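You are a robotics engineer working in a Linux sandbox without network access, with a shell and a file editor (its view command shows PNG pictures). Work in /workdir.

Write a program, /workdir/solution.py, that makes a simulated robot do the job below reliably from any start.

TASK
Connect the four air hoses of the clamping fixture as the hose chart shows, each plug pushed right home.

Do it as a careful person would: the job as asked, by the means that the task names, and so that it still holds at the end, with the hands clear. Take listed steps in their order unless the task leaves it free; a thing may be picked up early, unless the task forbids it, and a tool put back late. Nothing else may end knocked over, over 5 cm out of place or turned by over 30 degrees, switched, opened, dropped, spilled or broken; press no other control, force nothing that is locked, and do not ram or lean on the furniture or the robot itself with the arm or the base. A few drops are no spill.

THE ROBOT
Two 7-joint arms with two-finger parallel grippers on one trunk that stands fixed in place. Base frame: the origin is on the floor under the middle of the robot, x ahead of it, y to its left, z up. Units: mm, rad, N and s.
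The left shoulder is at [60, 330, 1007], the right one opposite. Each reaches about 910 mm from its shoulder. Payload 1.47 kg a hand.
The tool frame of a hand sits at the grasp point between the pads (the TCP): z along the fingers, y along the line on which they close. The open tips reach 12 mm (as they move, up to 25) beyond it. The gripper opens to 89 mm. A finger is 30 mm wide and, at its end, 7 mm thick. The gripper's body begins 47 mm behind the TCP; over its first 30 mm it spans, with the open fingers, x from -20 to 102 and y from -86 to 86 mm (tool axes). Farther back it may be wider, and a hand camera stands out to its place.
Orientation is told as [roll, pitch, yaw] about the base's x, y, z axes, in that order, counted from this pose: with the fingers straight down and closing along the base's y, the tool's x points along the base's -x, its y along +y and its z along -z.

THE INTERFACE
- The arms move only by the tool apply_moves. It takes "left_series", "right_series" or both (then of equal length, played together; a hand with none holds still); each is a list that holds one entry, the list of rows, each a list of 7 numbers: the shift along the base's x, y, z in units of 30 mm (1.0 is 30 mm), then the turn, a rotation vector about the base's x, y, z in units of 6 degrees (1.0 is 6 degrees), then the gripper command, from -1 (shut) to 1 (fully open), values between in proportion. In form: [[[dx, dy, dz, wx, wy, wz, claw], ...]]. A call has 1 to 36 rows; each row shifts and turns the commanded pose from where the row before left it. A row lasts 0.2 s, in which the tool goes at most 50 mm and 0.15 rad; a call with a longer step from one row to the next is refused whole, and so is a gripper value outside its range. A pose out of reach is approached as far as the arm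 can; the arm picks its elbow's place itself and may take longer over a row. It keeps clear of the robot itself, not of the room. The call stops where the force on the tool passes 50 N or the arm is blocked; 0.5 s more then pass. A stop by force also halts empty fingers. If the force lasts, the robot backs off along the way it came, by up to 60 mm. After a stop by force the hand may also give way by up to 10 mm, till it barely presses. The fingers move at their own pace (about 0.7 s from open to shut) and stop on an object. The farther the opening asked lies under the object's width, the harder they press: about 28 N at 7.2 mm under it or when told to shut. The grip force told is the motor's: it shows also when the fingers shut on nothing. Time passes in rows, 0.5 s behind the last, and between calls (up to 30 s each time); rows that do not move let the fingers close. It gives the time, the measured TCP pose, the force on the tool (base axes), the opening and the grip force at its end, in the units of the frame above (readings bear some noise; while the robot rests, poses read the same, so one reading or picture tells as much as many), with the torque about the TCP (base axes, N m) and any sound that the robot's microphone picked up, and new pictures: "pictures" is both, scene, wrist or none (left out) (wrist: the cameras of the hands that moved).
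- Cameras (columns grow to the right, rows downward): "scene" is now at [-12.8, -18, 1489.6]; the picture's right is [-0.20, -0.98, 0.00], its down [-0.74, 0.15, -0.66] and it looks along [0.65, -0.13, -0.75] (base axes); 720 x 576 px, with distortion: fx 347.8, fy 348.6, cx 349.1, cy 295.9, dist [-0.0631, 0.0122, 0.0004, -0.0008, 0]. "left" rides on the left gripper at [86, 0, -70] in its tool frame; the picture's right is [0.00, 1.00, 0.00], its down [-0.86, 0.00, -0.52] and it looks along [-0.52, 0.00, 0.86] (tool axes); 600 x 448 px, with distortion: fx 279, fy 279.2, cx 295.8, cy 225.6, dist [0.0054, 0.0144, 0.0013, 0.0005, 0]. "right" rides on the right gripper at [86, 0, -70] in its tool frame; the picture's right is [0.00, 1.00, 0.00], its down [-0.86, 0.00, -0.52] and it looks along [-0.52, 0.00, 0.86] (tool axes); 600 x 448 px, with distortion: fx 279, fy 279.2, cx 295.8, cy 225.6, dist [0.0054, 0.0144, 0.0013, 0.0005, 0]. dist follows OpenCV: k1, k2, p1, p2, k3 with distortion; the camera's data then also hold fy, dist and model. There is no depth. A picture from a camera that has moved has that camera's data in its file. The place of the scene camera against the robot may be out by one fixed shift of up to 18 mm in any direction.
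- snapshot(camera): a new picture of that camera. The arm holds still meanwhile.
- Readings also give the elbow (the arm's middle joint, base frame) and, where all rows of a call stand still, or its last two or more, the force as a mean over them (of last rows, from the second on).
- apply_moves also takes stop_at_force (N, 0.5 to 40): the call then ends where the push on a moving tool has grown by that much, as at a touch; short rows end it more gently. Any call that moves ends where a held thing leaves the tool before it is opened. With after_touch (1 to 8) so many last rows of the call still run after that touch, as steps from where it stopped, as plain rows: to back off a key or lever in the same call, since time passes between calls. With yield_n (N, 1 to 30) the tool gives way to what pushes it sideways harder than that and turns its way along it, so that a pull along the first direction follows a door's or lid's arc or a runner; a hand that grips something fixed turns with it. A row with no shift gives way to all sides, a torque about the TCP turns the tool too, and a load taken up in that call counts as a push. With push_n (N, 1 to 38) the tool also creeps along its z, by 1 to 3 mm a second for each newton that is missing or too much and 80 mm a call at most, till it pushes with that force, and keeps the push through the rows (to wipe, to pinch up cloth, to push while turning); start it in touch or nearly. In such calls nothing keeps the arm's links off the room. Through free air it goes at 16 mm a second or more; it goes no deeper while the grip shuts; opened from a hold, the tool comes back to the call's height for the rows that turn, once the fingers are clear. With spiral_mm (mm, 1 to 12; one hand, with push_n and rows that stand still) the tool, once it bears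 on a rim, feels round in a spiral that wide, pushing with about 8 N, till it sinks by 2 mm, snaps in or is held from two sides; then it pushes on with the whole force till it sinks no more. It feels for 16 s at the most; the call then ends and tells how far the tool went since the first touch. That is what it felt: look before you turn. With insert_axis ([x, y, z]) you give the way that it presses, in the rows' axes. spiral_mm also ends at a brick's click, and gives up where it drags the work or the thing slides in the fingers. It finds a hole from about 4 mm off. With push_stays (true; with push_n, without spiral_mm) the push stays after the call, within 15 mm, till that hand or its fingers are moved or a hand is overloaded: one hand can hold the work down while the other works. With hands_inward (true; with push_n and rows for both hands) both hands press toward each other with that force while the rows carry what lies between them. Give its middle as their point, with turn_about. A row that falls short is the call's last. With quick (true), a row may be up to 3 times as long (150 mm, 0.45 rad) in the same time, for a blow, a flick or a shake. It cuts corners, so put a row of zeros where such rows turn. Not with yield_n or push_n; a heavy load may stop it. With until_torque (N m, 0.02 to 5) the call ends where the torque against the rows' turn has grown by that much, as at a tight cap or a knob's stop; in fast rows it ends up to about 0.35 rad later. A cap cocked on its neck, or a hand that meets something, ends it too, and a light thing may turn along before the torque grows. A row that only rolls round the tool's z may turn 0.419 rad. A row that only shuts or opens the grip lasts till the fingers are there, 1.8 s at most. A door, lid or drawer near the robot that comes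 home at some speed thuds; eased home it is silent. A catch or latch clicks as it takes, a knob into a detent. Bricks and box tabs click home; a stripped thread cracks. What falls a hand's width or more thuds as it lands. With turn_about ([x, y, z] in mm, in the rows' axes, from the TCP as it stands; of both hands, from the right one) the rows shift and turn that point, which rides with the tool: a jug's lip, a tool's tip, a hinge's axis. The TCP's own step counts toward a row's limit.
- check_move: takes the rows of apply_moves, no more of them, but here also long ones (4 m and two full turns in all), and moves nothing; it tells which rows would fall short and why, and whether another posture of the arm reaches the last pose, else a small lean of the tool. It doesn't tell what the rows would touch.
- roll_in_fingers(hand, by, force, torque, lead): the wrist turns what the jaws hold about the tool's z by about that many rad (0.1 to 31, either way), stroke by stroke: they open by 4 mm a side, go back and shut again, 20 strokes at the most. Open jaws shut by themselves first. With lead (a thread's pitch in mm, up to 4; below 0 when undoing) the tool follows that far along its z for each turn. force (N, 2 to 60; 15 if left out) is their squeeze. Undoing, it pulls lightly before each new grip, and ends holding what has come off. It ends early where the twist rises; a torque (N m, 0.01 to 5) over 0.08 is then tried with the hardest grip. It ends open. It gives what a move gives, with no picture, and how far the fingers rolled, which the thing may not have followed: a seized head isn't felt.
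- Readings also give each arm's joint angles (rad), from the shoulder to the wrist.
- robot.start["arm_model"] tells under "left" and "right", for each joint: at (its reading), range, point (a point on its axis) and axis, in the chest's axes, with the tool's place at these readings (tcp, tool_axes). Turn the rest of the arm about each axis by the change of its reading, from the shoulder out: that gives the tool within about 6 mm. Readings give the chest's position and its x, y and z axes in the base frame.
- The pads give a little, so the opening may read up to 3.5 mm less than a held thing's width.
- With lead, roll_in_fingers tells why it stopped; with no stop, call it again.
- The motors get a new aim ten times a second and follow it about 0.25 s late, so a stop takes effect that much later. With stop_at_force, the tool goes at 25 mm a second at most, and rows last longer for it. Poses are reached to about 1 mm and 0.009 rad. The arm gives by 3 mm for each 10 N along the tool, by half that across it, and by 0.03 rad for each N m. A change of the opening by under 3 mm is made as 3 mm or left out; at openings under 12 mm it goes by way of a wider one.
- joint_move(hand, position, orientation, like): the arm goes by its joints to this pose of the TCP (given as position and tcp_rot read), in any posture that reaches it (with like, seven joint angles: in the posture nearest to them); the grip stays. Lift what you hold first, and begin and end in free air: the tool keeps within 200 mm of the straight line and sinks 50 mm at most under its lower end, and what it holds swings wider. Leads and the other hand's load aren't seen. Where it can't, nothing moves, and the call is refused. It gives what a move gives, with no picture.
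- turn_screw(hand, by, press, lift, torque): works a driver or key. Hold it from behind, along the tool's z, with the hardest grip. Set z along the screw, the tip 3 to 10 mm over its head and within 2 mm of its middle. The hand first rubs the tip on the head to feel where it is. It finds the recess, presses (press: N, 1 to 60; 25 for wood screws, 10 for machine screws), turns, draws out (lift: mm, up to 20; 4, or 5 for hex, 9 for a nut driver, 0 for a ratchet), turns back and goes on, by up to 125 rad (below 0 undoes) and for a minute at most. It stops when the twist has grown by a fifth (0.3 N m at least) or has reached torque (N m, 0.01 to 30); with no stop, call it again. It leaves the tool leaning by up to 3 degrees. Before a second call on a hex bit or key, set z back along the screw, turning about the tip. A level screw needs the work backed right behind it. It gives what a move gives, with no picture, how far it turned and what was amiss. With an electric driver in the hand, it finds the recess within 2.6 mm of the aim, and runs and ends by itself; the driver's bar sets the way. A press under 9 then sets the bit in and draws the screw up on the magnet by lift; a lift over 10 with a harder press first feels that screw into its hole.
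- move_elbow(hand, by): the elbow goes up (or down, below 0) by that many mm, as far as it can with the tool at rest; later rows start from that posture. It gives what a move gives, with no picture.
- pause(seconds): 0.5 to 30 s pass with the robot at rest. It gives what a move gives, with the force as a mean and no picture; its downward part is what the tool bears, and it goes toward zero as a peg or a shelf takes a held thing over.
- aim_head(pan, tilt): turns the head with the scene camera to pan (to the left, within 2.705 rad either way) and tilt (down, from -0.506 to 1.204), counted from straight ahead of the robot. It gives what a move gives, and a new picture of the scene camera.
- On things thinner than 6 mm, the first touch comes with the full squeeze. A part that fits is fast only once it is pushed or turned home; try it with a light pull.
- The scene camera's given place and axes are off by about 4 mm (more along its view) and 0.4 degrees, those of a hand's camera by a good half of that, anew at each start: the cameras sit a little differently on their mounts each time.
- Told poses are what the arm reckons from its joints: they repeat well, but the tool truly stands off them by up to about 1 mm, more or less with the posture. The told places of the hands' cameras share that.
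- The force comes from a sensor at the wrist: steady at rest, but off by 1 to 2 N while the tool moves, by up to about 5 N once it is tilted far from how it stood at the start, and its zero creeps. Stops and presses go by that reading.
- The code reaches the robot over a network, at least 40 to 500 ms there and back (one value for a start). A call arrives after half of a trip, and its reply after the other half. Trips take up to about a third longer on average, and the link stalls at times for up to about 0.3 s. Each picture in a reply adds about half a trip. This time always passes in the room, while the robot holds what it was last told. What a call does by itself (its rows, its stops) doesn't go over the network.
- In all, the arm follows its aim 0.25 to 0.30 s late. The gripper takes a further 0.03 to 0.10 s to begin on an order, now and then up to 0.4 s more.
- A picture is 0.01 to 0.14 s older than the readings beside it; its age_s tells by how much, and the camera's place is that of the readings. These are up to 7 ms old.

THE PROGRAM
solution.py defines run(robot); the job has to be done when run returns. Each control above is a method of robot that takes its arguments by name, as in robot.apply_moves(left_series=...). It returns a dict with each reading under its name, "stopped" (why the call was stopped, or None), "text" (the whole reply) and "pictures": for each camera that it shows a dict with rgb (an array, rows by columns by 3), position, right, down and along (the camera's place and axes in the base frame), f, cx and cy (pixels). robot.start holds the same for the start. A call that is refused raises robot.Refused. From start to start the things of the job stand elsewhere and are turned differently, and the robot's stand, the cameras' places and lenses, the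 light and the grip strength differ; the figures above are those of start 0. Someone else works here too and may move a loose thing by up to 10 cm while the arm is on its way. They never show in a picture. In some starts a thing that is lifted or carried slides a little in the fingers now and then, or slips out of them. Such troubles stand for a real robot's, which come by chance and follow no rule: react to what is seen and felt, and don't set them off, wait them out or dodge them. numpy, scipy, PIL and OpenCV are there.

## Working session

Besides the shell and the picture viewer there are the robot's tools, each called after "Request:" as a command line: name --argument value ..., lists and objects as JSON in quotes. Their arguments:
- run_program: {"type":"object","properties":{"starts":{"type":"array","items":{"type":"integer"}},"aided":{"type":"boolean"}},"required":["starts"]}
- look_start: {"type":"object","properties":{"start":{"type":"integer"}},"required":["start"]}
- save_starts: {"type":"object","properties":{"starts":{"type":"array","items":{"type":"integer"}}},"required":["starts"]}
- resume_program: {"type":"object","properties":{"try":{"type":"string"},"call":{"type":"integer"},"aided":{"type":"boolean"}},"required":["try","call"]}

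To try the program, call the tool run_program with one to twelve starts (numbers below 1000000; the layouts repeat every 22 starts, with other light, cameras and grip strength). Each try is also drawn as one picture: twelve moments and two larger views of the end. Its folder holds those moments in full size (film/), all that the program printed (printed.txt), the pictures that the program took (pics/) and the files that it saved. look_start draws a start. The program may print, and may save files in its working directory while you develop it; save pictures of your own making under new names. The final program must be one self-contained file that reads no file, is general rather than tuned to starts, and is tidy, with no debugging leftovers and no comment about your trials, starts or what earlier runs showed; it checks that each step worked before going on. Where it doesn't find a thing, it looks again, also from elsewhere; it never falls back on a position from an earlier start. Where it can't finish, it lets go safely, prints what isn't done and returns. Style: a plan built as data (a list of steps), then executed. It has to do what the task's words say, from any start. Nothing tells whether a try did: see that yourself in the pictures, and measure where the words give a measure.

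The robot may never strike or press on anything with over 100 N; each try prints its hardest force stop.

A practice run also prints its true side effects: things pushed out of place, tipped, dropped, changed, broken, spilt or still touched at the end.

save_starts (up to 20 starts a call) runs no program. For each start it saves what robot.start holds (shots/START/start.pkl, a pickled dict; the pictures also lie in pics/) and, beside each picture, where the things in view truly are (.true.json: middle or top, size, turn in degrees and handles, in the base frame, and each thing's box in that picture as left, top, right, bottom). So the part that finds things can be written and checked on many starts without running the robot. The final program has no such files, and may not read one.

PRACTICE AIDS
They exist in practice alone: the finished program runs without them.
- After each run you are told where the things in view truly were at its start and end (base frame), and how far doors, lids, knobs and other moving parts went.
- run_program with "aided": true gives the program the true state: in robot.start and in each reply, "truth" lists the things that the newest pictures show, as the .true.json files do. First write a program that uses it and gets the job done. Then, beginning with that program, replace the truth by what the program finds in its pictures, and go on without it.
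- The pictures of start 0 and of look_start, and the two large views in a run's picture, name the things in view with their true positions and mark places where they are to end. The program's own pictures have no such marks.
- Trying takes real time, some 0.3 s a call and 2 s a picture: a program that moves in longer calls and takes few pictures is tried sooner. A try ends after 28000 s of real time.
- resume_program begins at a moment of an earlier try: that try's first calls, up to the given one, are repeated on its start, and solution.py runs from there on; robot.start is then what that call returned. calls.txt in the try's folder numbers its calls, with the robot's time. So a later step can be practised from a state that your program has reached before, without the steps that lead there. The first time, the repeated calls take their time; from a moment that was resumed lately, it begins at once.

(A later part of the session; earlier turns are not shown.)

View /workdir/tmp/m.png

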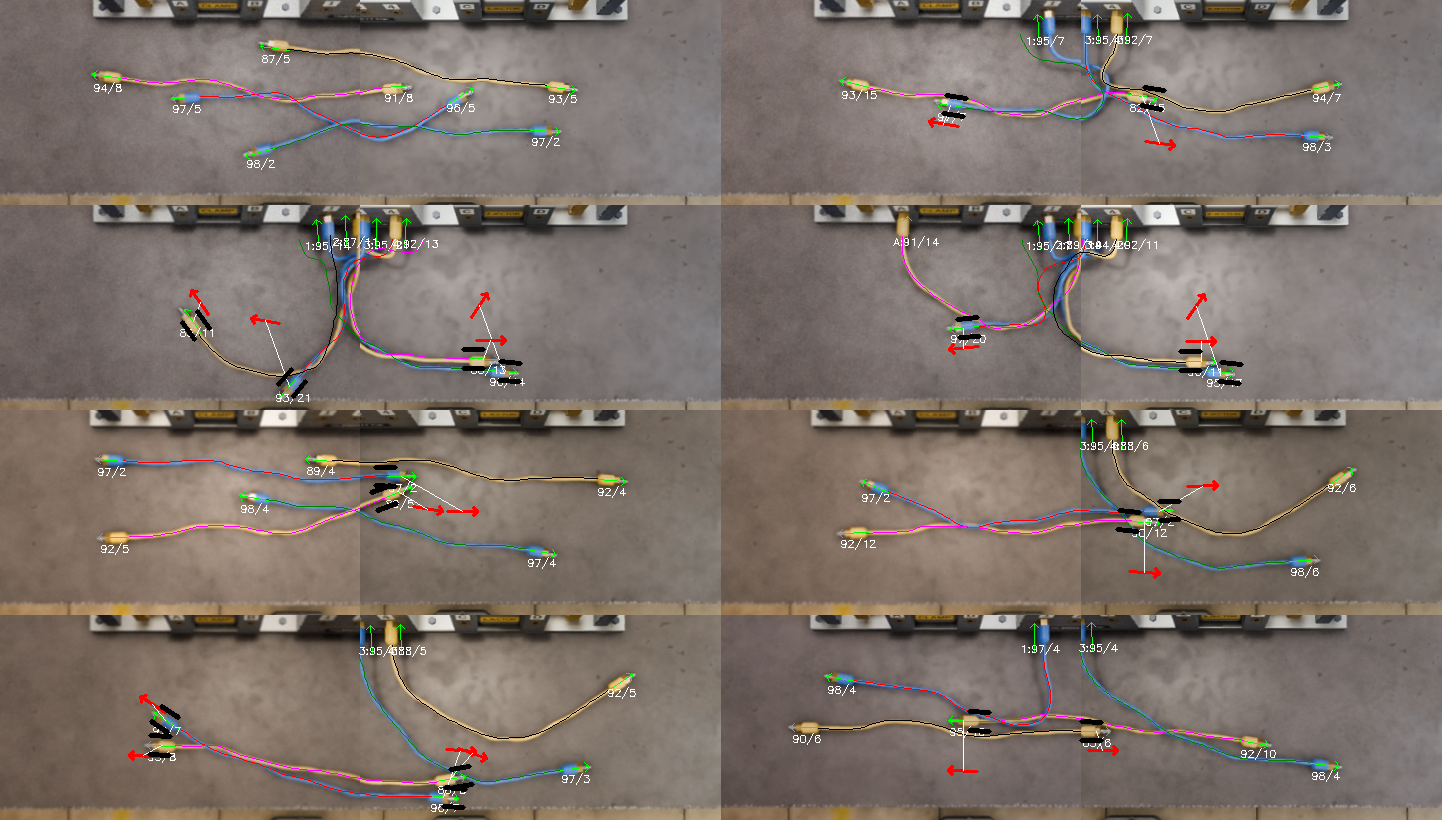

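```bash
cd /workdir && ls && wc -l src/* && cat src/a_geo.py
```

```text
__pycache__
dev
pics
runs
shots
solution.py
src
src_v1
src_v2
src_v3
start0
tmp
  117 src/a_geo.py
  145 src/b_fixture.py
  220 src/d_hoses.py
  164 src/h_hand.py
  500 src/m_job.py
   69 src/z_run.py
 1215 total
"""Connects the four air hoses of the clamping fixture as the hose chart shows.

Units are mm, N and degrees.  A hand's pose is (x, y, z, heading, lean, roll): the
heading is the way in which the camera side of the hand points, the lean tips the
fingers toward that side, and the roll turns the hand about the heading.
"""
from contextlib import suppress
from dataclasses import dataclass, replace
from itertools import combinations, cycle, permutations, product
from typing import Callable

import cv2
import numpy as np
from scipy import ndimage, optimize, spatial
from scipy.spatial.transform import Rotation

# The fixture, from the middle of its row of ports: places to the left, heights.
PORTS = {"A": 262.0, "B": 166.0, "1": 66.0, "2": 22.0,
         "3": -22.0, "4": -66.0, "C": -166.0, "D": -262.0}
PORT_HEIGHT = 47.2
LABEL_RISE = 20.5

UP = np.array([0.0, 0.0, 1.0])


class Setback(Exception):
    """A step did not work out; it may be tried again."""


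# ------------------------------------------------------------------ geometry

def ahead(heading):
    angle = np.radians(heading)
    return np.stack([np.cos(angle), np.sin(angle), np.zeros_like(angle)], axis=-1)


def level_axes(heading):
    return np.array([ahead(heading), ahead(heading + 90), UP])


def wrap(angle):
    return (angle + 180.0) % 360.0 - 180.0


def attitude(heading, lean, roll):
    turn = Rotation.from_euler("ZXY", [heading, roll, -lean], degrees=True)
    return turn.as_matrix() @ np.diag([1.0, -1.0, -1.0])


class Picture:
    def __init__(self, data):
        self.rgb = np.asarray(data["rgb"], np.float32)
        self.grey = self.rgb.mean(axis=2)
        red, blue = self.rgb[..., 0], self.rgb[..., 2]
        self.tint = (red - blue) / (red + blue + 20)
        self.colourful = np.minimum(np.abs(self.tint), 0.25)
        self.position = np.array(data["position"], float)
        u, _, vt = np.linalg.svd(np.array([data["right"], data["down"], data["along"]], float))
        self.axes = u @ vt
        self.focal = np.array([data["f"], data.get("fy", data["f"])], float)
        self.centre = np.array([data["cx"], data["cy"]], float)
        self.distortion = np.array(data.get("dist", np.zeros(5)), float)

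    def project(self, points):
        local = (points - self.position) @ self.axes.T
        x, y = np.moveaxis(local[..., :2] / np.maximum(local[..., 2:], 1e-3), -1, 0)
        k1, k2, p1, p2, k3 = self.distortion
        r = np.minimum(x * x + y * y, 4.0)
        gain = 1 + r * (k1 + r * (k2 + r * k3))
        bent = np.stack([x * gain + 2 * p1 * x * y + p2 * (r + 2 * x * x),
                         y * gain + 2 * p2 * x * y + p1 * (r + 2 * y * y)], axis=-1)
        return bent * self.focal + self.centre

    def sample(self, layer, points):
        """Values of an image layer at a 2-D grid of points; NaN outside the picture."""
        pixels = np.clip(self.project(points), -9, 9999).astype(np.float32)
        return cv2.remap(layer, pixels[..., 0], pixels[..., 1], cv2.INTER_LINEAR,
                         borderValue=(np.nan,) * 3)


def grid(origin, row_way, rows, column_way, columns):
    return origin + rows[:, None, None] * row_way + columns[None, :, None] * column_way


def span(low, high, step):
    return np.arange(low, high + step / 2, step)


def distances(points, others):
    """Level distance from each point to the nearest of the others."""
    if not len(others):
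        return np.full(len(points), np.inf)
    return spatial.cKDTree(np.array(others)[:, :2]).query(np.array(points)[:, :2])[0]


def inside(value, low, high, blur):
    """1 between low and high, 0 outside, with soft edges."""
    return np.clip(np.minimum(value - low, high - value) / blur + 0.5, 0, 1)


def likeness(seen, model):
    """Correlation of two arrays over the entries that are in view."""
    known = np.isfinite(seen)
    if known.mean() < 0.7:
        return 0.0
    a, b = seen[known] - seen[known].mean(), model[known] - model[known].mean()
    return float(a @ b / np.sqrt((a @ a) * (b @ b) + 1e-6))


def climb(score, start, steps):
    """The nearby arguments that give the highest score, and that score."""
    start = np.array(start, float)
    simplex = np.vstack([start, start + np.diag(steps)])
    best = optimize.minimize(lambda x: -score(x), start, method="Nelder-Mead",
                             options={"initial_simplex": simplex, "xatol": 0.03, "fatol": 1e-3})
    return best.x, -best.fun
```

```bash
cd /workdir && cat src/b_fixture.py
```

```text
# ------------------------------------------------------------------ the fixture and its chart

@dataclass
class Fixture:
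    middle: np.ndarray
    heading: float

    @property
    def inward(self):
        return ahead(self.heading)

    @property
    def left(self):
        return ahead(self.heading + 90)

    @property
    def table(self):
        return self.middle[2] - PORT_HEIGHT

    def port(self, name):
        return self.middle + PORTS[name] * self.left

    @property
    def axes(self):
        return level_axes(self.heading)

    def local(self, points):
        return (points - self.middle) @ self.axes.T

    def over_table(self, depth, side, height=0.0):
        return self.middle + np.array([depth, side, height - PORT_HEIGHT]) @ self.axes

    def in_the_way(self, points):
        """Whether any of the points lies in the fixture's blocks or in its valves."""
        depth, side, rise = self.local(points).T
        blocks, valves = (depth > -4) & (rise < 36), (depth > 8) & (rise < 64)
        return bool(np.any((blocks | valves) & (np.abs(side) < 390)))


@dataclass
class Marks:
    """Eight like marks on an upright face, spaced as the ports are."""
    scale: float
    layer: Callable
    pattern: Callable
    rises: tuple

    def places(self, pose):
        return pose[:3] + self.scale * np.outer(list(PORTS.values()), ahead(pose[3] + 90))

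    def model(self, step):
        rise, side = span(*self.rises, step), span(-14, 14, step)
        return rise, side, self.pattern(side[None, :], rise[:, None]).astype(np.float32)

    def match(self, picture, place, heading, step=1.0):
        rise, side, model = self.model(step)
        face = grid(place, UP, rise, ahead(heading + 90), side)
        return likeness(picture.sample(self.layer(picture), face), model)

    def sweep(self, pictures, depths, heights):
        """Sweeps upright planes through the room for the row's middle and heading."""
        sides, (rise, side, model) = span(-700, 700, 2), self.model(2.0)
        votes = []
        for depth in depths:
            plane = grid(depth * ahead(0), UP, heights, ahead(90), sides)
            views = [np.nan_to_num(p.sample(self.layer(p), plane)) for p in pictures]
            matches = [cv2.matchTemplate(view, model, cv2.TM_CCOEFF_NORMED) for view in views]
            votes.append(sum(ndimage.maximum_filter(np.clip(m, 0, 1) ** 2, 3) for m in matches))
        votes, best = np.array(votes), []
        for heading in span(-18, 18, 1):
            offsets = self.places(np.r_[0, 0, 0, heading])[:, :2] / [depths[1] - depths[0], 2]
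            total = sum(np.roll(votes, (-i, -j), (0, 2)) for i, j in np.rint(offsets).astype(int))
            i, k, j = np.unravel_index(total.argmax(), total.shape)
            best.append((total[i, k, j], depths[i], sides[j] - side[0], heights[k] - rise[0], heading))
        return max(best)[1:]

    def fit(self, picture, guess):
        """The row's pose as one picture shows it, and which of the marks are seen there."""
        def matches(pose):
            return np.array([self.match(picture, place, pose[3]) for place in self.places(pose)])

        pose, _ = climb(lambda pose: matches(pose).sum(), guess, [3, 3, 3, 0.7])
        return pose, matches(pose) > 0.5


def port_pattern(side, rise):
    """A port's dark hole, with the white label over it."""
    label = inside(side, -9, 9, 1.5) * inside(rise - LABEL_RISE, -8, 8, 1.5)
    letter = inside(side, -3.5, 3.5, 2) * inside(rise - LABEL_RISE, -5.5, 5.5, 2)
    return label - 0.6 * letter - 0.6 * inside(np.hypot(side, rise), -9, 4, 1.5)


def dot_pattern(side, rise):
    """A coloured dot of the chart, with the line that runs down from it."""
    return np.maximum(inside(np.hypot(side, rise), -9, 6, 3), inside(side, -2.5, 2.5, 3) * (rise < 0))


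PORT_MARKS = Marks(1.0, lambda picture: picture.grey, port_pattern, (-10, 30))
LABEL_MARKS = replace(PORT_MARKS, rises=(10, 32))
CHART_DOTS = Marks(0.635, lambda picture: picture.colourful, dot_pattern, (-12, 16))


def find_fixture(pictures):
    """The fixture's place; each picture may be shifted by its camera's error."""
    guess = PORT_MARKS.sweep(pictures, span(520, 900, 4), span(700, 900, 2))
    poses, seen = map(np.array, zip(*(PORT_MARKS.fit(picture, guess) for picture in pictures)))
    if seen.any(axis=0).sum() < len(PORTS) - 1 or seen.sum(axis=1).max() < 5:
        raise Setback("the fixture is not in view")
    pose = np.average(poses, axis=0, weights=np.maximum(seen.sum(axis=1) - 3, 0))
    return Fixture(pose[:3], pose[3])


def chart_lines(picture, pose, lean):
    """How clearly a sheet that leans so shows its faintest line, and its lines."""
    down = -np.cos(np.radians(lean)) * UP - np.sin(np.radians(lean)) * ahead(pose[3])
    sheet = grid(pose[:3], down, span(0, 120, 1), ahead(pose[3] + 90), span(-180, 180, 1))
    tint = np.nan_to_num(picture.sample(picture.tint, sheet))
    tint -= np.median(tint)
    inks = {"yellow": ndimage.maximum_filter(tint, 4), "blue": ndimage.maximum_filter(-tint, 4)}
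    column = {name: 180 + round(CHART_DOTS.scale * side) for name, side in PORTS.items()}

    def joined(first, second):
        a, b = sorted((column[first], column[second]))
        return max((np.percentile(np.r_[ink[:row, a], ink[row, a:b], ink[:row, b]], 8), colour)
                   for colour, ink in inks.items() for row in range(14, 120, 2))

    lines = {pair: joined(*pair) for pair in product("1234", "ABCD")}
    pairs = max((list(zip("1234", ends)) for ends in permutations("ABCD")),
                key=lambda pairs: min(lines[pair][0] for pair in pairs))
    others = max(clarity for pair, (clarity, _) in lines.items() if pair not in pairs)
    return min(lines[pair][0] for pair in pairs) - others, [(*pair, lines[pair][1]) for pair in pairs]


def read_chart(pictures, fixture):
    """The hoses that the chart shows, each as its valve port, its cylinder port and its colour."""
    depth, _, height = fixture.middle
    guess = CHART_DOTS.sweep(pictures, depth + span(120, 450, 6), height + span(60, 200, 2))
    fits = [(picture, *CHART_DOTS.fit(picture, guess)) for picture in pictures]
    say("chart", guess, [(pose, seen.sum(), max(chart_lines(picture, pose, lean)[0] for lean in span(0, 40, 5))) for picture, pose, seen in fits])  #DBG
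    clarity, lines = max((chart_lines(picture, pose, lean) for picture, pose, seen in fits if seen.all()
                          for lean in span(0, 40, 5)), default=(0, None))
    if clarity < 0.05:
        raise Setback("the chart can't be read")
    return lines
```

```bash
cd /workdir && cat src/d_hoses.py src/h_hand.py
```

```text
# ------------------------------------------------------------------ plugs and hoses

# A plug, along its axis from its middle.
PLUG_RADIUS, PLUG_TIP, PLUG_SHOULDER, PLUG_REAR = 8.0, 22.0, 8.0, -22.0
HOSE_RADIUS, HOSE_LENGTH, HOSE_STEP = 3.0, 400.0, 6.0
COLOURS = ("blue", "yellow")


@dataclass(eq=False)
class Plug:
    colour: str
    centre: np.ndarray
    heading: float
    match: float
    view: "TableView"
    port: str = None
    other: "Plug" = None
    hose: np.ndarray = None

    def point(self, along):
        return self.centre + np.multiply.outer(along, ahead(self.heading))

    def overlaps(self, plug):
        body = span(-18, 6, 6)
        rise = np.abs(self.centre[2] - plug.centre[2])
        return distances(self.point(body), plug.point(body)).min() < 9 + rise / 2


def plug_pattern(colour, a, b):
    """A plug from above: its height, its share of colour, and all but one or the other flank."""
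    radius = np.interp(a, [-22.5, -22, -18, 8, 8.5], [HOSE_RADIUS, 5, 8, 8, 0])
    height = np.sqrt(np.maximum(radius ** 2 - b ** 2, 0))
    front = PLUG_SHOULDER if colour == "yellow" else 0.0  # the brass hexagon passes for yellow
    shown = inside(b, -radius, radius, 1.5) * inside(a, -99, front, 1.5)
    near = (a >= -38) & (a <= 20) & (np.abs(b) <= 12)
    halves = [near & (side * b <= np.maximum(radius - 1, 3)) for side in (1, -1)]
    return np.stack([a, b, height], axis=-1), shown, halves


PLUG_PATTERNS = {colour: plug_pattern(colour, *np.mgrid[-38:21, -12:13]) for colour in COLOURS}


class TableView:
    """A picture of the table, with the blue and the yellow parts told from the rest."""

    def __init__(self, picture, fixture):
        self.picture, self.fixture = picture, fixture
        top = self.plane(0, span(-250, -20, 2), span(-480, 480, 2))
        seen = picture.sample(picture.rgb, top)
        seen = seen[seen.mean(axis=2) > 40]
        plain = np.median(seen if len(seen) else picture.rgb.reshape(-1, 3), axis=0)
        red, blue = picture.rgb[..., 0], picture.rgb[..., 2]
        lit = np.clip((red / plain[0] - 0.7) / 0.4, 0, 1)
        self.layers = {"yellow": (red - blue - (plain[0] - plain[2]) - 10) * lit,
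                       "blue": blue * plain[0] / plain[2] - red - 15}
        for colour, layer in self.layers.items():
            seen = picture.sample(layer, top)
            full = np.percentile(seen[seen > 30], 75) if (seen > 30).sum() > 50 else 70.0
            layer = np.clip(layer / np.float32(full), 0, 1)
            width = int(30 * picture.focal[0] / (picture.position[2] - fixture.table)) * 2 + 1
            broad = cv2.medianBlur((255 * layer).astype(np.uint8), width) > 60
            self.layers[colour] = np.where(broad, np.float32(0.4), layer)  # floor or wood, no hose
        blue = blue * plain[0] / plain[2]
        self.tint = (red - blue) / (red + blue + 20)

    def plane(self, height, depths, sides):
        fixture = self.fixture
        return grid(fixture.over_table(0, 0, height), fixture.inward, depths, fixture.left, sides)

    def shows(self, colour, points):
        return self.picture.sample(self.layers[colour], points)

    def on_level(self, point, height):
        """Where the line of sight through a point meets a level above the table."""
        ray = point - self.picture.position
        return point + ray * (self.fixture.table + height - point[2]) / ray[2]

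    def plug_likeness(self, colour, centre, heading):
        """How well a plug fits here; other hoses may lie along one flank or across it."""
        points, shown, halves = PLUG_PATTERNS[colour]
        points = centre + points @ level_axes(heading)
        own, other = (self.shows(name, points) for name in sorted(COLOURS, key=colour.__ne__))
        filled = np.nan_to_num(own[19:37, 8:17]).mean()
        seen = np.maximum(own, other * shown)
        one_sided = max(likeness(seen[half], shown[half]) for half in halves)
        return max(likeness(seen, shown), one_sided - 0.1) * min(1.0, filled / 0.65)

    def fit_plug(self, colour, centre, heading):
        def score(x):
            return self.plug_likeness(colour, np.array([x[0], x[1], centre[2]]), x[2])

        (x, y, heading), match = climb(score, [centre[0], centre[1], heading], [2, 2, 6])
        return Plug(colour, np.array([x, y, centre[2]]), wrap(heading), match, self)

    def fit_held_plug(self, colour, centre, heading):
        """The place of a plug that lies in the shade of the fingers, and how well it fits."""
        points, shown, _ = PLUG_PATTERNS["yellow"]
        sleeve = PLUG_PATTERNS["blue"][1] * (2 if colour == "blue" else 0)
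        axes, tint = level_axes(heading), np.clip(self.tint, -0.4, 0.4)

        def score(x):
            seen = self.picture.sample(tint, centre + (points[14:] + [x[0], x[1], 0]) @ axes)
            return likeness(seen, (shown - sleeve)[14:])

        shift, match = climb(score, max(product(span(-12, 12, 2), [0]), key=score), [1, 1])
        return centre + shift @ axes[:2], match

    def seated_plugs(self):
        plugs = []
        for name in PORTS:
            home = self.fixture.port(name) - PLUG_SHOULDER * self.fixture.inward
            plug = max((self.fit_plug(colour, home, self.fixture.heading) for colour in COLOURS),
                       key=lambda plug: plug.match)
            depth, side, _ = self.fixture.axes @ (plug.centre - home)
            straight = abs(wrap(plug.heading - self.fixture.heading)) < 20
            if plug.match > 0.65 and straight and -16 < depth < 8 and abs(side) < 7:
                plugs.append(replace(plug, port=name))
        return plugs

    def lying_plugs(self, colour, seated):
        """All that looks like a plug on the table, some of it both ways round."""
        ground = self.plane(PLUG_RADIUS, span(-300, 16, 2), span(-600, 600, 2))
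        seen, headings = np.nan_to_num(self.shows(colour, ground)), span(0, 345, 15)
        window = grid(0, self.fixture.inward, span(-38, 38, 2), self.fixture.left, span(-38, 38, 2))
        contrast = np.zeros((len(headings), *seen.shape))
        for layer, heading in zip(contrast, headings):
            _, shown, halves = plug_pattern(colour, window @ ahead(heading), window @ ahead(heading + 90))
            for half in halves:
                kernel = (shown - shown[half].mean()) * half
                np.maximum(layer, cv2.filter2D(seen, -1, kernel / np.sum(kernel ** 2)), out=layer)
        peaks = (contrast == ndimage.maximum_filter(contrast, (5, 7, 7), mode="wrap")) & (contrast > 0.52)
        fits = [self.fit_plug(colour, ground[i, j], headings[k]) for k, i, j in np.argwhere(peaks)]
        found = [replace(p, centre=self.on_level(p.centre, PLUG_RADIUS)) for p in seated]
        for plug in sorted(fits, key=lambda p: -p.match):
            if plug.match > 0.62 and not any(
                    p.port or p.match > plug.match + 0.12 or abs(wrap(p.heading - plug.heading)) < 40
                    for p in found if p.overlaps(plug)):
                found.append(plug)
        return [plug for plug in found if not plug.port]

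    def trace(self, plug, ends):
        """Follows a plug's hose; for each of the ends, the cost and the way to it."""
        bends = np.array([-24.0, -12, -5, 0, 5, 12, 24])
        ways = self.on_level(plug.point(PLUG_REAR), HOSE_RADIUS)[None, None]
        headings, costs = np.array([plug.heading + 180]), np.zeros(1)
        best = [(np.inf, None)] * len(ends)
        for length in span(HOSE_STEP, HOSE_LENGTH + 60, HOSE_STEP):
            headings = (headings[:, None] + bends).ravel()
            parents = np.arange(len(headings)) // len(bends)
            tips = ways[parents, -1] + HOSE_STEP * ahead(headings)
            shown = np.minimum(np.nan_to_num(self.shows(plug.colour, tips[None])[0]) / 0.7, 1)
            costs = (costs[:, None] + (bends / 30) ** 2).ravel() + 1 - shown
            order = np.argsort(costs)
            cells = np.rint(np.c_[tips[:, :2] / 2, headings / 10])[order] @ [1e8, 1e4, 1]
            keep = order[np.sort(np.unique(cells, return_index=True)[1])[:500]]
            ways = np.concatenate([ways[parents[keep]], tips[keep, None]], axis=1)
            headings, costs = headings[keep], costs[keep]
            for i, end in enumerate(ends):
                goal = self.on_level(end.point(PLUG_REAR), HOSE_RADIUS)
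                total = (costs + np.linalg.norm(ways[:, -1] - goal, axis=1) / 3
                         + np.abs(wrap(headings - end.heading)) / 20
                         + abs(length - HOSE_LENGTH) / (15 if end.port or plug.port else 5))
                if total.min() < best[i][0]:
                    best[i] = (total.min(), ways[total.argmin()])
        return best

    def links(self, colour, seated):
        """The likely hoses of a colour, each as its cost, its two plugs and its way."""
        plugs = [p for p in seated if p.colour == colour] + self.lying_plugs(colour, seated)
        for plug in plugs:
            ends = [end for end in plugs if not end.overlaps(plug)]
            for end, (cost, way) in zip(ends, self.trace(plug, ends)):
                cost += 20 * (2 - plug.match - end.match)
                if cost < 40:
                    yield cost, plug, end, way

    def clutter(self, plug=None, with_hose=False):
        """Points of the table that blue or yellow things cover, but for the given plug."""
        ground = self.plane(HOSE_RADIUS, span(-300, -4, 1.5), span(-600, 600, 1.5))
        points = ground[sum(self.shows(colour, ground) for colour in COLOURS) > 0.45]
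        own = [(plug.point(span(-20, 6, 2)), PLUG_RADIUS + 2.5)] if plug else []
        own += [(plug.hose, HOSE_RADIUS + 4.5)] if with_hose else []
        for centres, radius in own:
            rays = points - self.picture.position
            misses = np.linalg.norm(np.cross(rays[:, None], centres - self.picture.position), axis=2)
            points = points[misses.min(axis=1) > radius * np.linalg.norm(rays, axis=1)]
        return points


def find_plugs(views, earlier):
    """The plugs in several views; each is linked with its hose's other end, or is in a port.

    Where two hoses touch and either pairing would fit, that of the earlier look is kept.
    """
    def same(plug, other):
        return plug.port == other.port if plug.port or other.port else plug.overlaps(other)

    def worth(link):
        cost, plug, end, _ = link
        return 40 - cost + 3 * any(p.other and same(p, plug) and same(p.other, end) for p in earlier)

    def apart(links):
        return not any(same(p, q) for a, b in combinations(links, 2) for p in a[1:3] for q in b[1:3])

    sightings = sorted((plug for view in views for plug in view.seated_plugs()), key=lambda p: p.match)
    seated = list({plug.port: plug for plug in sightings}.values())
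    plugs = []
    for colour in COLOURS:
        links = [link for view in views for link in view.links(colour, seated)]
        choices = [choice for count in (0, 1, 2) for choice in combinations(links, count)]
        for cost, plug, end, way in max(filter(apart, choices), key=lambda c: sum(map(worth, c))):
            plug.other, plug.hose, end.other, end.hose = end, way, plug, way[::-1]
            plug.cost = end.cost = cost  #DBG
            plugs += [plug, end]
    return plugs + [plug for plug in seated if plug.other is None]


def count_linked(plugs):
    return sum(plug.other is not None for plug in plugs)

# ------------------------------------------------------------------ the hands

# The hand, in its own axes.
FINGER_REACH, FINGER_HALF_WIDTH, FINGER_TIP = 25.2, 15.0, 7.0
OPEN = 88.8
OPEN_TIP = np.array([15.5, OPEN / 2, 9.7])
OPEN_TIP_EDGES = np.array([[(0, -7.0, -12.0), (0, -1.6, -2.0)], [(0, 1.8, 0.3), (0, 6.6, 0.3)],
                           [(0, 7.3, -0.6), (0, 7.3, -8.0)]])


def low_pose(corner, heading, lean):
    """The pose that puts the lowest corner of the finger tips at a point."""
    tilt = attitude(heading, lean, 0)
    return np.r_[corner - tilt @ [-FINGER_HALF_WIDTH, 0, FINGER_REACH], heading, lean, 0]


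def shifted(pose, shift):
    return np.r_[pose[:3] + shift, pose[3:]]


def outline(pose, gap):
    """Points that stand out on the hand: finger tips, knuckles, body and camera."""
    finger = [(FINGER_TIP, FINGER_REACH), (14.5, 16), (14.5, -18), (33, -28), (52, -38)]
    points = [(x, gap / 2 + y, z) for y, z in finger for x in (-15, 15)]
    points += [(-28, 52, -47), (28, 52, -47), (102, 20, -52)]
    points += [(x, -y, z) for x, y, z in points]
    return pose[:3] + np.array(points) @ attitude(*pose[3:]).T


class Hand:
    def __init__(self, robot, name):
        self.robot, self.name = robot, name
        self.side = 1 if name == "left" else -1
        self.claw = 1.0
        self.camera_errors = []
        self.gripped_at = None
        self.snapped = False
        self.take(robot.start)

    def take(self, reply):
        """Keeps the readings of a reply."""
        def reading(key):
            return np.array(reply[f"{self.name}_{key}"], float)

        turn = Rotation.from_euler("xyz", reading("tcp_rot")) * Rotation.from_euler("z", np.pi)
        heading, roll, pitch = turn.as_euler("ZXY", degrees=True)
        wrist = self.side * np.degrees(reading("joint angles")[6])
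        self.pose = np.r_[reading("position"), wrist + wrap(heading - wrist), -pitch, roll]
        self.force = np.array(reply.get(f"{self.name}_mean force", reading("contact_force")), float)
        self.gap = float(reading("finger_gap"))
        self.stopped = reply.get("stopped")
        self.snapped |= "snap" in str(reply.get("heard", ""))

    @property
    def position(self):
        return self.pose[:3]

    def rows(self, poses, stride, turn):
        """Rows that lead from the present pose through the given ones."""
        rows, here = [], self.pose
        for goal in np.array(poses, float):
            change = goal - here
            count = max(np.linalg.norm(change[:3]) / stride, np.linalg.norm(change[3:]) / turn, 1)
            way = np.linspace(here, goal, int(np.ceil(count)) + 1)
            for a, b in zip(way, way[1:]):
                twist = Rotation.from_matrix(attitude(*b[3:]) @ attitude(*a[3:]).T)
                rows.append(self.row(b[:3] - a[:3], twist.as_rotvec(degrees=True)))
            here = goal
        return rows

    def row(self, shift=(0, 0, 0), twist=(0, 0, 0)):
        return [*(float(s) / 30 for s in shift), *(float(t) / 6 for t in twist), self.claw]

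    def play(self, rows, **options):
        return play({self: rows}, **options)

    def move(self, *poses, stride=35.0, turn=7.0, **options):
        """Moves through the poses; tells whether the hand got to the last one."""
        return self.play(self.rows(poses, stride, turn), **options)

    def go(self, pose, stride=35.0):
        go({self: pose}, stride)

    def settle(self):
        self.play([self.row()] * 3)

    def set_gap(self, gap):
        self.claw = float(np.clip(2 * gap / OPEN - 1, -1, 1))
        self.gripped_at = self.pose if gap == 0 else None
        if not self.play([self.row()] * 2):
            self.settle()

    @property
    def holding(self):
        return self.gripped_at is not None and self.gap > 3

    def facing(self, pose):
        """The same pose with its heading as near as may be to the middle of the wrist's range."""
        along_arm = np.degrees(np.arctan2(pose[1] - 330 * self.side, pose[0] - 60))
        twist = wrap(pose[3] - along_arm)
        return np.r_[pose[:3], along_arm + twist, pose[4:]], abs(twist)

    def reaches(self, *poses):
        poses, twists = zip(*map(self.facing, poses))
        if max(twists) > 145:
            return False
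        reply = self.robot.check_move(**{f"{self.name}_series": [self.rows(poses, 250, 60)]})
        return not reply.get(f"{self.name} hand would fall short")

    def look(self):
        picture = Picture(self.robot.snapshot(camera=self.name)["pictures"][self.name])
        if self.gap > OPEN - 1 and len(self.camera_errors) < 5:
            self.gauge_camera(picture)
        if not self.camera_errors:
            raise Setback(f"the {self.name} camera does not show its fingers")
        picture.position += attitude(*self.pose[3:]) @ np.median(self.camera_errors, axis=0)
        return picture

    def gauge_camera(self, picture):
        """Finds how far the camera sits off its mount, from where it shows the open finger tips."""
        axes, light = attitude(*self.pose[3:]).T, np.log(picture.grey + 10)
        starts, ends = OPEN_TIP_EDGES.transpose(1, 0, 2)
        outward = np.cross([1, 0, 0], ends - starts) / np.linalg.norm(ends - starts, axis=1)[:, None]
        edge = OPEN_TIP + np.linspace(starts, ends, 10)

        def contrast(errors, width):
            inner, outer = (np.vstack([side, side * [1, -1, 1]]).reshape(-1, 3)
                            for side in (edge - width * outward, edge + width * outward))
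            origins = self.position - (np.atleast_2d(errors) @ axes)[:, None]
            return np.nan_to_num(picture.sample(light, origins + outer @ axes)
                                 - picture.sample(light, origins + inner @ axes))

        errors = np.array(list(product(span(-10, 10, 1), span(-8, 8, 1), span(-10, 10, 1))))
        guess = errors[np.minimum(contrast(errors, 1.0), 0.5).mean(axis=1).argmax()]
        error, _ = climb(lambda error: contrast(error, 0.45).mean(), guess, [0.7, 0.7, 0.7])
        if np.mean(contrast(error, 1.0) > 0.15) > 0.88:
            self.camera_errors.append(error)
        say("cam", self.name, error, np.mean(contrast(error, 1.0) > 0.15))  #DBG


def play(rows_of, **options):
    """Plays rows for one hand or for both; tells whether they ran to their end."""
    robot, count = next(iter(rows_of)).robot, max(map(len, rows_of.values()))
    for first in range(0, count, 36):
        series = {f"{hand.name}_series": [(rows + [hand.row()] * count)[first:min(first + 36, count)]]
                  for hand, rows in rows_of.items()}
        reply = robot.apply_moves(**series, **options)
        for hand in rows_of:
            hand.take(reply)
        if reply.get("stopped"):
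            return False
    return True


def go(pose_of, stride=35.0):
    """Moves one hand or both through free air; a hose that slides off them doesn't end it."""
    for _ in range(3):
        if play({hand: hand.rows([pose], stride, 7.0) for hand, pose in pose_of.items()}):
            return
        reason = next(iter(pose_of)).stopped
        if "held thing" not in reason:
            break
    raise Setback(f"a move {reason}")
```

```bash
cd /workdir && sed -n 1,260p src/m_job.py
```

```text
# ------------------------------------------------------------------ the job

LEAN = 20.0            # of the fingers toward a plug's tip
RAKE_LEAN = 40.0
GRIP_CORNER = -25.0    # the place of the fingers' lowest corner along a plug
FINGER_ROOM = 17.5     # what the fingers need beside a plug, from its axis
HOVER = 115.0          # height of the finger tips that clears everything on the table
STAND_OFF = 50.0       # of a plug's tip from its port, for the look at both
PLUG_ENTRY = PLUG_TIP - PLUG_SHOULDER
PAST_RIM = 2.8         # a tip that gets this deep is in the bore
RIM_FORCE, WIGGLE_FORCE, HOME_FORCE = 16.0, 26.0, 40.0
WIGGLE = [(0, 2), (1.5, 1), (1.5, -1), (0, -2), (-1.5, -1), (-1.5, 1), (0, 0)]  # to the left, up
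BORE_SEARCH = [(0, 0), (0, 2.5), (0, -2.5), (0, 5), (2.5, 0), (-2.5, 0), (0, -5), (0, 7.5)]
VIEWPOINTS = [(-220, 200), (-250, 260), (-200, 160), (-235, 310)]


class Job:
    def __init__(self, robot):
        self.hands = [Hand(robot, "left"), Hand(robot, "right")]
        self.fixture = None
        self.chart = None
        self.plugs = []
        self.touched = True
        self.viewpoint = 0
        self.home = set()
        self.connected = []

    # ---- looking

    def locate(self, attempt):
        """Finds the fixture and reads the chart."""
        back, out = [(0, 0), (70, -20), (40, 70), (-20, 40)][attempt % 4]
        go({hand: [500 - back, hand.side * (150 + out), 1000, -180 * hand.side, -48, 0]
            for hand in self.hands})
        pictures = [hand.look() for hand in self.hands]
        self.fixture = find_fixture(pictures)
        self.chart = read_chart(pictures, self.fixture)
        say(self.fixture, self.chart)  #DBG
        go({hand: [430, hand.side * 300, 1050, -180 * hand.side, 0, 0] for hand in self.hands})
        self.park(*self.hands)

    def feel_table(self, attempt):
        """Gauges the table's height by touch, on a bare spot."""
        fixture, hand = self.fixture, self.hands[attempt % 2]
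        side = hand.side * (230 - 80 * (attempt // 2))
        hand.set_gap(0)
        hand.go(low_pose(fixture.over_table(-200, side, HOVER), fixture.heading, LEAN))
        view = TableView(hand.look(), fixture)
        spots = view.plane(0, span(-200, -80, 5), side + span(-100, 100, 5)).reshape(-1, 3)
        room = distances(spots, view.clutter())
        if room.max() < 25:
            raise Setback("no bare spot on the table")
        height = self.touch_down(hand, low_pose(spots[room.argmax()], fixture.heading, LEAN), slack=12)
        if height is None:
            raise Setback("the fingers did not feel the table")
        fixture.middle[2] += height
        say("table", fixture.table)  #DBG
        self.lift_off(hand)

    def survey(self):
        """All plugs and hoses; looks anew if any was touched, and from elsewhere if need be."""
        if self.touched:
            sightings = []
            for _ in range(3):
                depth, side = VIEWPOINTS[self.viewpoint % len(VIEWPOINTS)]
                for hand in self.hands:
                    hand.claw = 1.0
                go({hand: np.r_[self.fixture.over_table(depth, hand.side * side, 360),
                                self.fixture.heading, LEAN, 0] for hand in self.hands})
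                views = [TableView(hand.look(), self.fixture) for hand in self.hands]
                sightings.append(find_plugs(views, self.plugs))
                note_survey(self, views, sightings[-1])  #DBG
                if count_linked(sightings[-1]) == len(PORTS):
                    break
                self.viewpoint += 1
            self.plugs, self.touched = max(reversed(sightings), key=count_linked), False
        return self.plugs

    def plug_for(self, port):
        """The plug that is in this port or is to go into it."""
        plugs = self.survey()
        seated = {plug.port: plug for plug in plugs if plug.port}
        if port in seated:
            return seated[port]
        first, second, colour = next(line for line in self.chart if port in line[:2])
        partner = seated.get(second if port == first else first)
        if partner:
            if partner.other is None or partner.other.port:
                raise Setback(f"the hose from port {partner.port} shows no free end")
            return partner.other
        lines = [line[:2] for line in self.chart
                 if line[2] == colour and not any(name in seated for name in line[:2])]
        loose = [p for p in plugs if p.colour == colour and not p.port and not p.other.port]
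        count = min(len(lines), len(loose) // 2)
        choices = [{name: end for line, plug in zip(served, ends)
                    for name, end in zip(line, (plug, plug.other))}
                   for served in combinations(lines, count) for ends in permutations(loose, count)
                   if not any(plug.other in ends for plug in ends)]
        choice = min(choices, key=lambda choice: sum(
            np.sum((plug.centre - self.fixture.port(name)) ** 2) for name, plug in choice.items()))
        if port not in choice:
            raise Setback(f"a loose {colour} hose is not in view")
        return choice[port]

    # ---- moving

    def park(self, *hands):
        go({hand: [400, hand.side * 470, 1050, 0, LEAN, 0] for hand in hands})

    def choose_hand(self, *poses):
        """The hand that suits these poses, with the other one out of its way."""
        side = np.mean([pose[1] for pose in poses])
        for hand, other in sorted(permutations(self.hands), key=lambda pair: -pair[0].side * side):
            self.park(other)
            if hand.reaches(shifted(poses[0], HOVER * UP), *poses):
                return hand
        return None

    def touch_down(self, hand, pose, slack=3.5):
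        """Lowers the finger tips to the table; tells how far above the pose they felt it."""
        self.touched = True
        hand.go(shifted(pose, HOVER * UP))
        hand.go(shifted(pose, (18 + slack) * UP), stride=25)
        for force in (3, 6):
            if hand.move(shifted(pose, -(2 + slack) * UP), stride=2.5, stop_at_force=force):
                hand.go(shifted(pose, 0.8 * UP))
                say("touch none")  #DBG
                return None
            height = hand.position[2] - pose[2]
            say("touch", height)  #DBG
            if height < slack:
                hand.go(shifted(pose, (height + 0.8 * (height < HOSE_RADIUS)) * UP))
                return height
        if not self.fixture.in_the_way(outline(hand.pose, hand.gap + 20)):
            hand.set_gap(hand.gap + 20)  # shoves it aside
        raise Setback("the fingers came down on something")

    def lift_off(self, hand):
        rise = self.fixture.table + HOVER + 30 - hand.position[2]
        if rise > 1:
            hand.go(shifted(hand.pose, rise * UP), stride=20)

    def carry(self, hand, *poses):
        """Moves what is held, minding a hose that snags and a plug that slips out."""
        width = hand.gap
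        if not hand.move(*poses, stride=10, turn=5, stop_at_force=12) or hand.gap < width - 3:
            say("carry", hand.stopped, hand.gap, hand.force)  #DBG
            hand.settle()
            raise Setback("the hose caught" if hand.holding else "the hose slipped out of the fingers")

    def let_go(self):
        """Lays what is held back where it was taken, and raises both hands."""
        self.touched = True
        for hand in self.hands:
            if hand.holding:
                depth = self.fixture.local(hand.position)[0]
                away = shifted(hand.pose, min(-100 - depth, 0) * self.fixture.inward)
                if hand.move(away, stride=5, stop_at_force=20):
                    hand.move(shifted(hand.gripped_at, 45 * UP), stride=10, turn=5, stop_at_force=12)
                    low = np.r_[hand.position[:2], hand.gripped_at[2], hand.pose[3:]]
                    hand.move(low, stride=4, stop_at_force=4)
                hand.set_gap(hand.gap + 10)
            if self.fixture:
                self.lift_off(hand)

    # ---- making a plug free to be gripped

    def grip_pose(self, plug):
        corner = plug.point(GRIP_CORNER)
        return low_pose(np.r_[corner[:2], self.fixture.table], plug.heading, LEAN)

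    def near_fixture(self, plug):
        return self.fixture.in_the_way(outline(self.grip_pose(plug), 28))

    def finger_room(self, plug):
        """How far from the plug's axis the outsides of the fingers may come down."""
        axes = level_axes(plug.heading)
        a, b, _ = axes @ (plug.view.clutter(plug) - plug.centre).T
        limits = [np.abs(b[(a > GRIP_CORNER - 4) & (a < -6) & (np.abs(b) > 8)]), [99]]
        under = (a > -6) & (a < 10) & (np.abs(b) < 15)
        if np.any(b[under] > 8) and np.any(b[under] < -8):
            return 0
        points, radii = self.neighbours(plug)
        a, b, _ = axes @ (points - plug.centre).T
        limits.append((np.abs(b) - 1.7 * radii)[(a > GRIP_CORNER - 12) & (a < 8)])
        return np.concatenate(limits).min()

    def lies_free(self, plug):
        return not self.near_fixture(plug) and self.finger_room(plug) >= FINGER_ROOM

    def remoteness(self, port):
        """Plugs near the fixture go first, so that no hose is carried over or hooked round them."""
        try:
            plug = self.plug_for(port)
        except Setback:
            return 400
        return -self.fixture.local(plug.centre)[0] + 40 * (not plug.port and not self.lies_free(plug))

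    def neighbours(self, plug):
        """Points along the other lying plugs, each with the radius there."""
        along = span(PLUG_REAR, PLUG_TIP, 2)
        others = [p for p in self.plugs if not p.port
                  and (p.colour != plug.colour or np.linalg.norm(p.centre - plug.centre) > 13)]
        points = np.reshape([other.point(along) for other in others], (-1, 3))
        return points, np.tile(np.where(along <= PLUG_SHOULDER, PLUG_RADIUS, 3.5), len(others))

    def look_closely(self, hand, plug, heading):
        """The plug as seen from straight above."""
        corner = plug.centre - 63 * ahead(heading) + (HOVER - PLUG_RADIUS) * UP
        hand.go(hand.facing(low_pose(corner, heading, LEAN))[0])
        seen = TableView(hand.look(), self.fixture).fit_plug(plug.colour, plug.centre, plug.heading)
        note_pick(self, plug, seen, self.finger_room(seen))  #DBG
        if (seen.match < 0.62 or np.linalg.norm(seen.centre - plug.centre) > 13
                or abs(wrap(seen.heading - plug.heading)) > 25):
            raise Setback("the plug is no longer where it was seen")
        return seen

    def pinch_pose(self, plug, along, turn):
        """Upright fingers round a plug: so they grip it even where they stand on other hoses."""
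        corner = plug.point(along) - FINGER_HALF_WIDTH * ahead(plug.heading + turn)
        return low_pose(np.r_[corner[:2], self.fixture.table], plug.heading + turn, 0)

    def find_holds(self, plug):
        """The places along a plug and the turns of the hand for a pinch, the least crowded first."""
        axes, (points, radii) = level_axes(plug.heading), self.neighbours(plug)
        hose_a, hose_b, _ = axes @ (plug.view.clutter(plug) - plug.centre).T
        plug_a, plug_b, _ = axes @ (points - plug.centre).T

        def crowding(along):
            beside = np.abs(hose_a - along) < 18
            flanks = [np.sum(beside & (np.abs(hose_b - side) < 3)) for side in (-13, 13)]
            room = np.min((np.abs(plug_b) - radii)[np.abs(plug_a - along) < 18], initial=25)
            return (3 * max(FINGER_ROOM - room, 0) - room + min(flanks) / 2 + sum(flanks) / 20
                    + abs(along + 7) / 8)

        turns = sorted((0, 180), key=lambda turn: abs(wrap(plug.heading + turn - self.fixture.heading)))
        return [(along, turn) for along in sorted((-24, -16, -7, 2, 10, 16), key=crowding)[:2]
                for turn in turns
                if not self.fixture.in_the_way(outline(self.pinch_pose(plug, along, turn), 28))]

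    def find_place(self, plug, port):
        """The plug as it would lie with room round it, after a short move that trails its hose."""
        fixture, (points, _) = self.fixture, self.neighbours(plug)
        ways, fars, turns = np.array(list(product(
            span(0, 340, 20), (30, 50, 75, 105, 140), span(-90, 90, 30)))).T
        centres, headings = plug.centre + fars[:, None] * ahead(ways), plug.heading + turns
        bodies = centres + span(-26, PLUG_TIP, 8)[:, None, None] * ahead(headings)
        room = np.minimum(distances(bodies.reshape(-1, 3), plug.view.clutter(plug, with_hose=True)),
                          distances(bodies.reshape(-1, 3), points) - 14)
        depths, sides, _ = np.moveaxis(fixture.local(bodies), -1, 0)
        trail = bodies[0] - plug.hose[15]
        slack = np.linalg.norm(plug.hose[0] - plug.hose[15]) - np.linalg.norm(trail, axis=1)
        askew = wrap(headings - np.degrees(np.arctan2(trail[:, 1], trail[:, 0])))
        worth = (np.minimum(room.reshape(depths.shape).min(axis=0), 30) - fars / 15
                 - np.maximum(slack, 0) / 4 - np.abs(askew) / 12
                 - np.maximum(np.abs(wrap(headings - fixture.heading)) - 110, 0)
                 - np.maximum(np.abs(sides[0] - PORTS[port]) - 220, 0) / 10)
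        allowed = np.all((depths > -240) & (depths < -82) & (np.abs(sides) < 500), axis=0)
        if plug.other.port:
```

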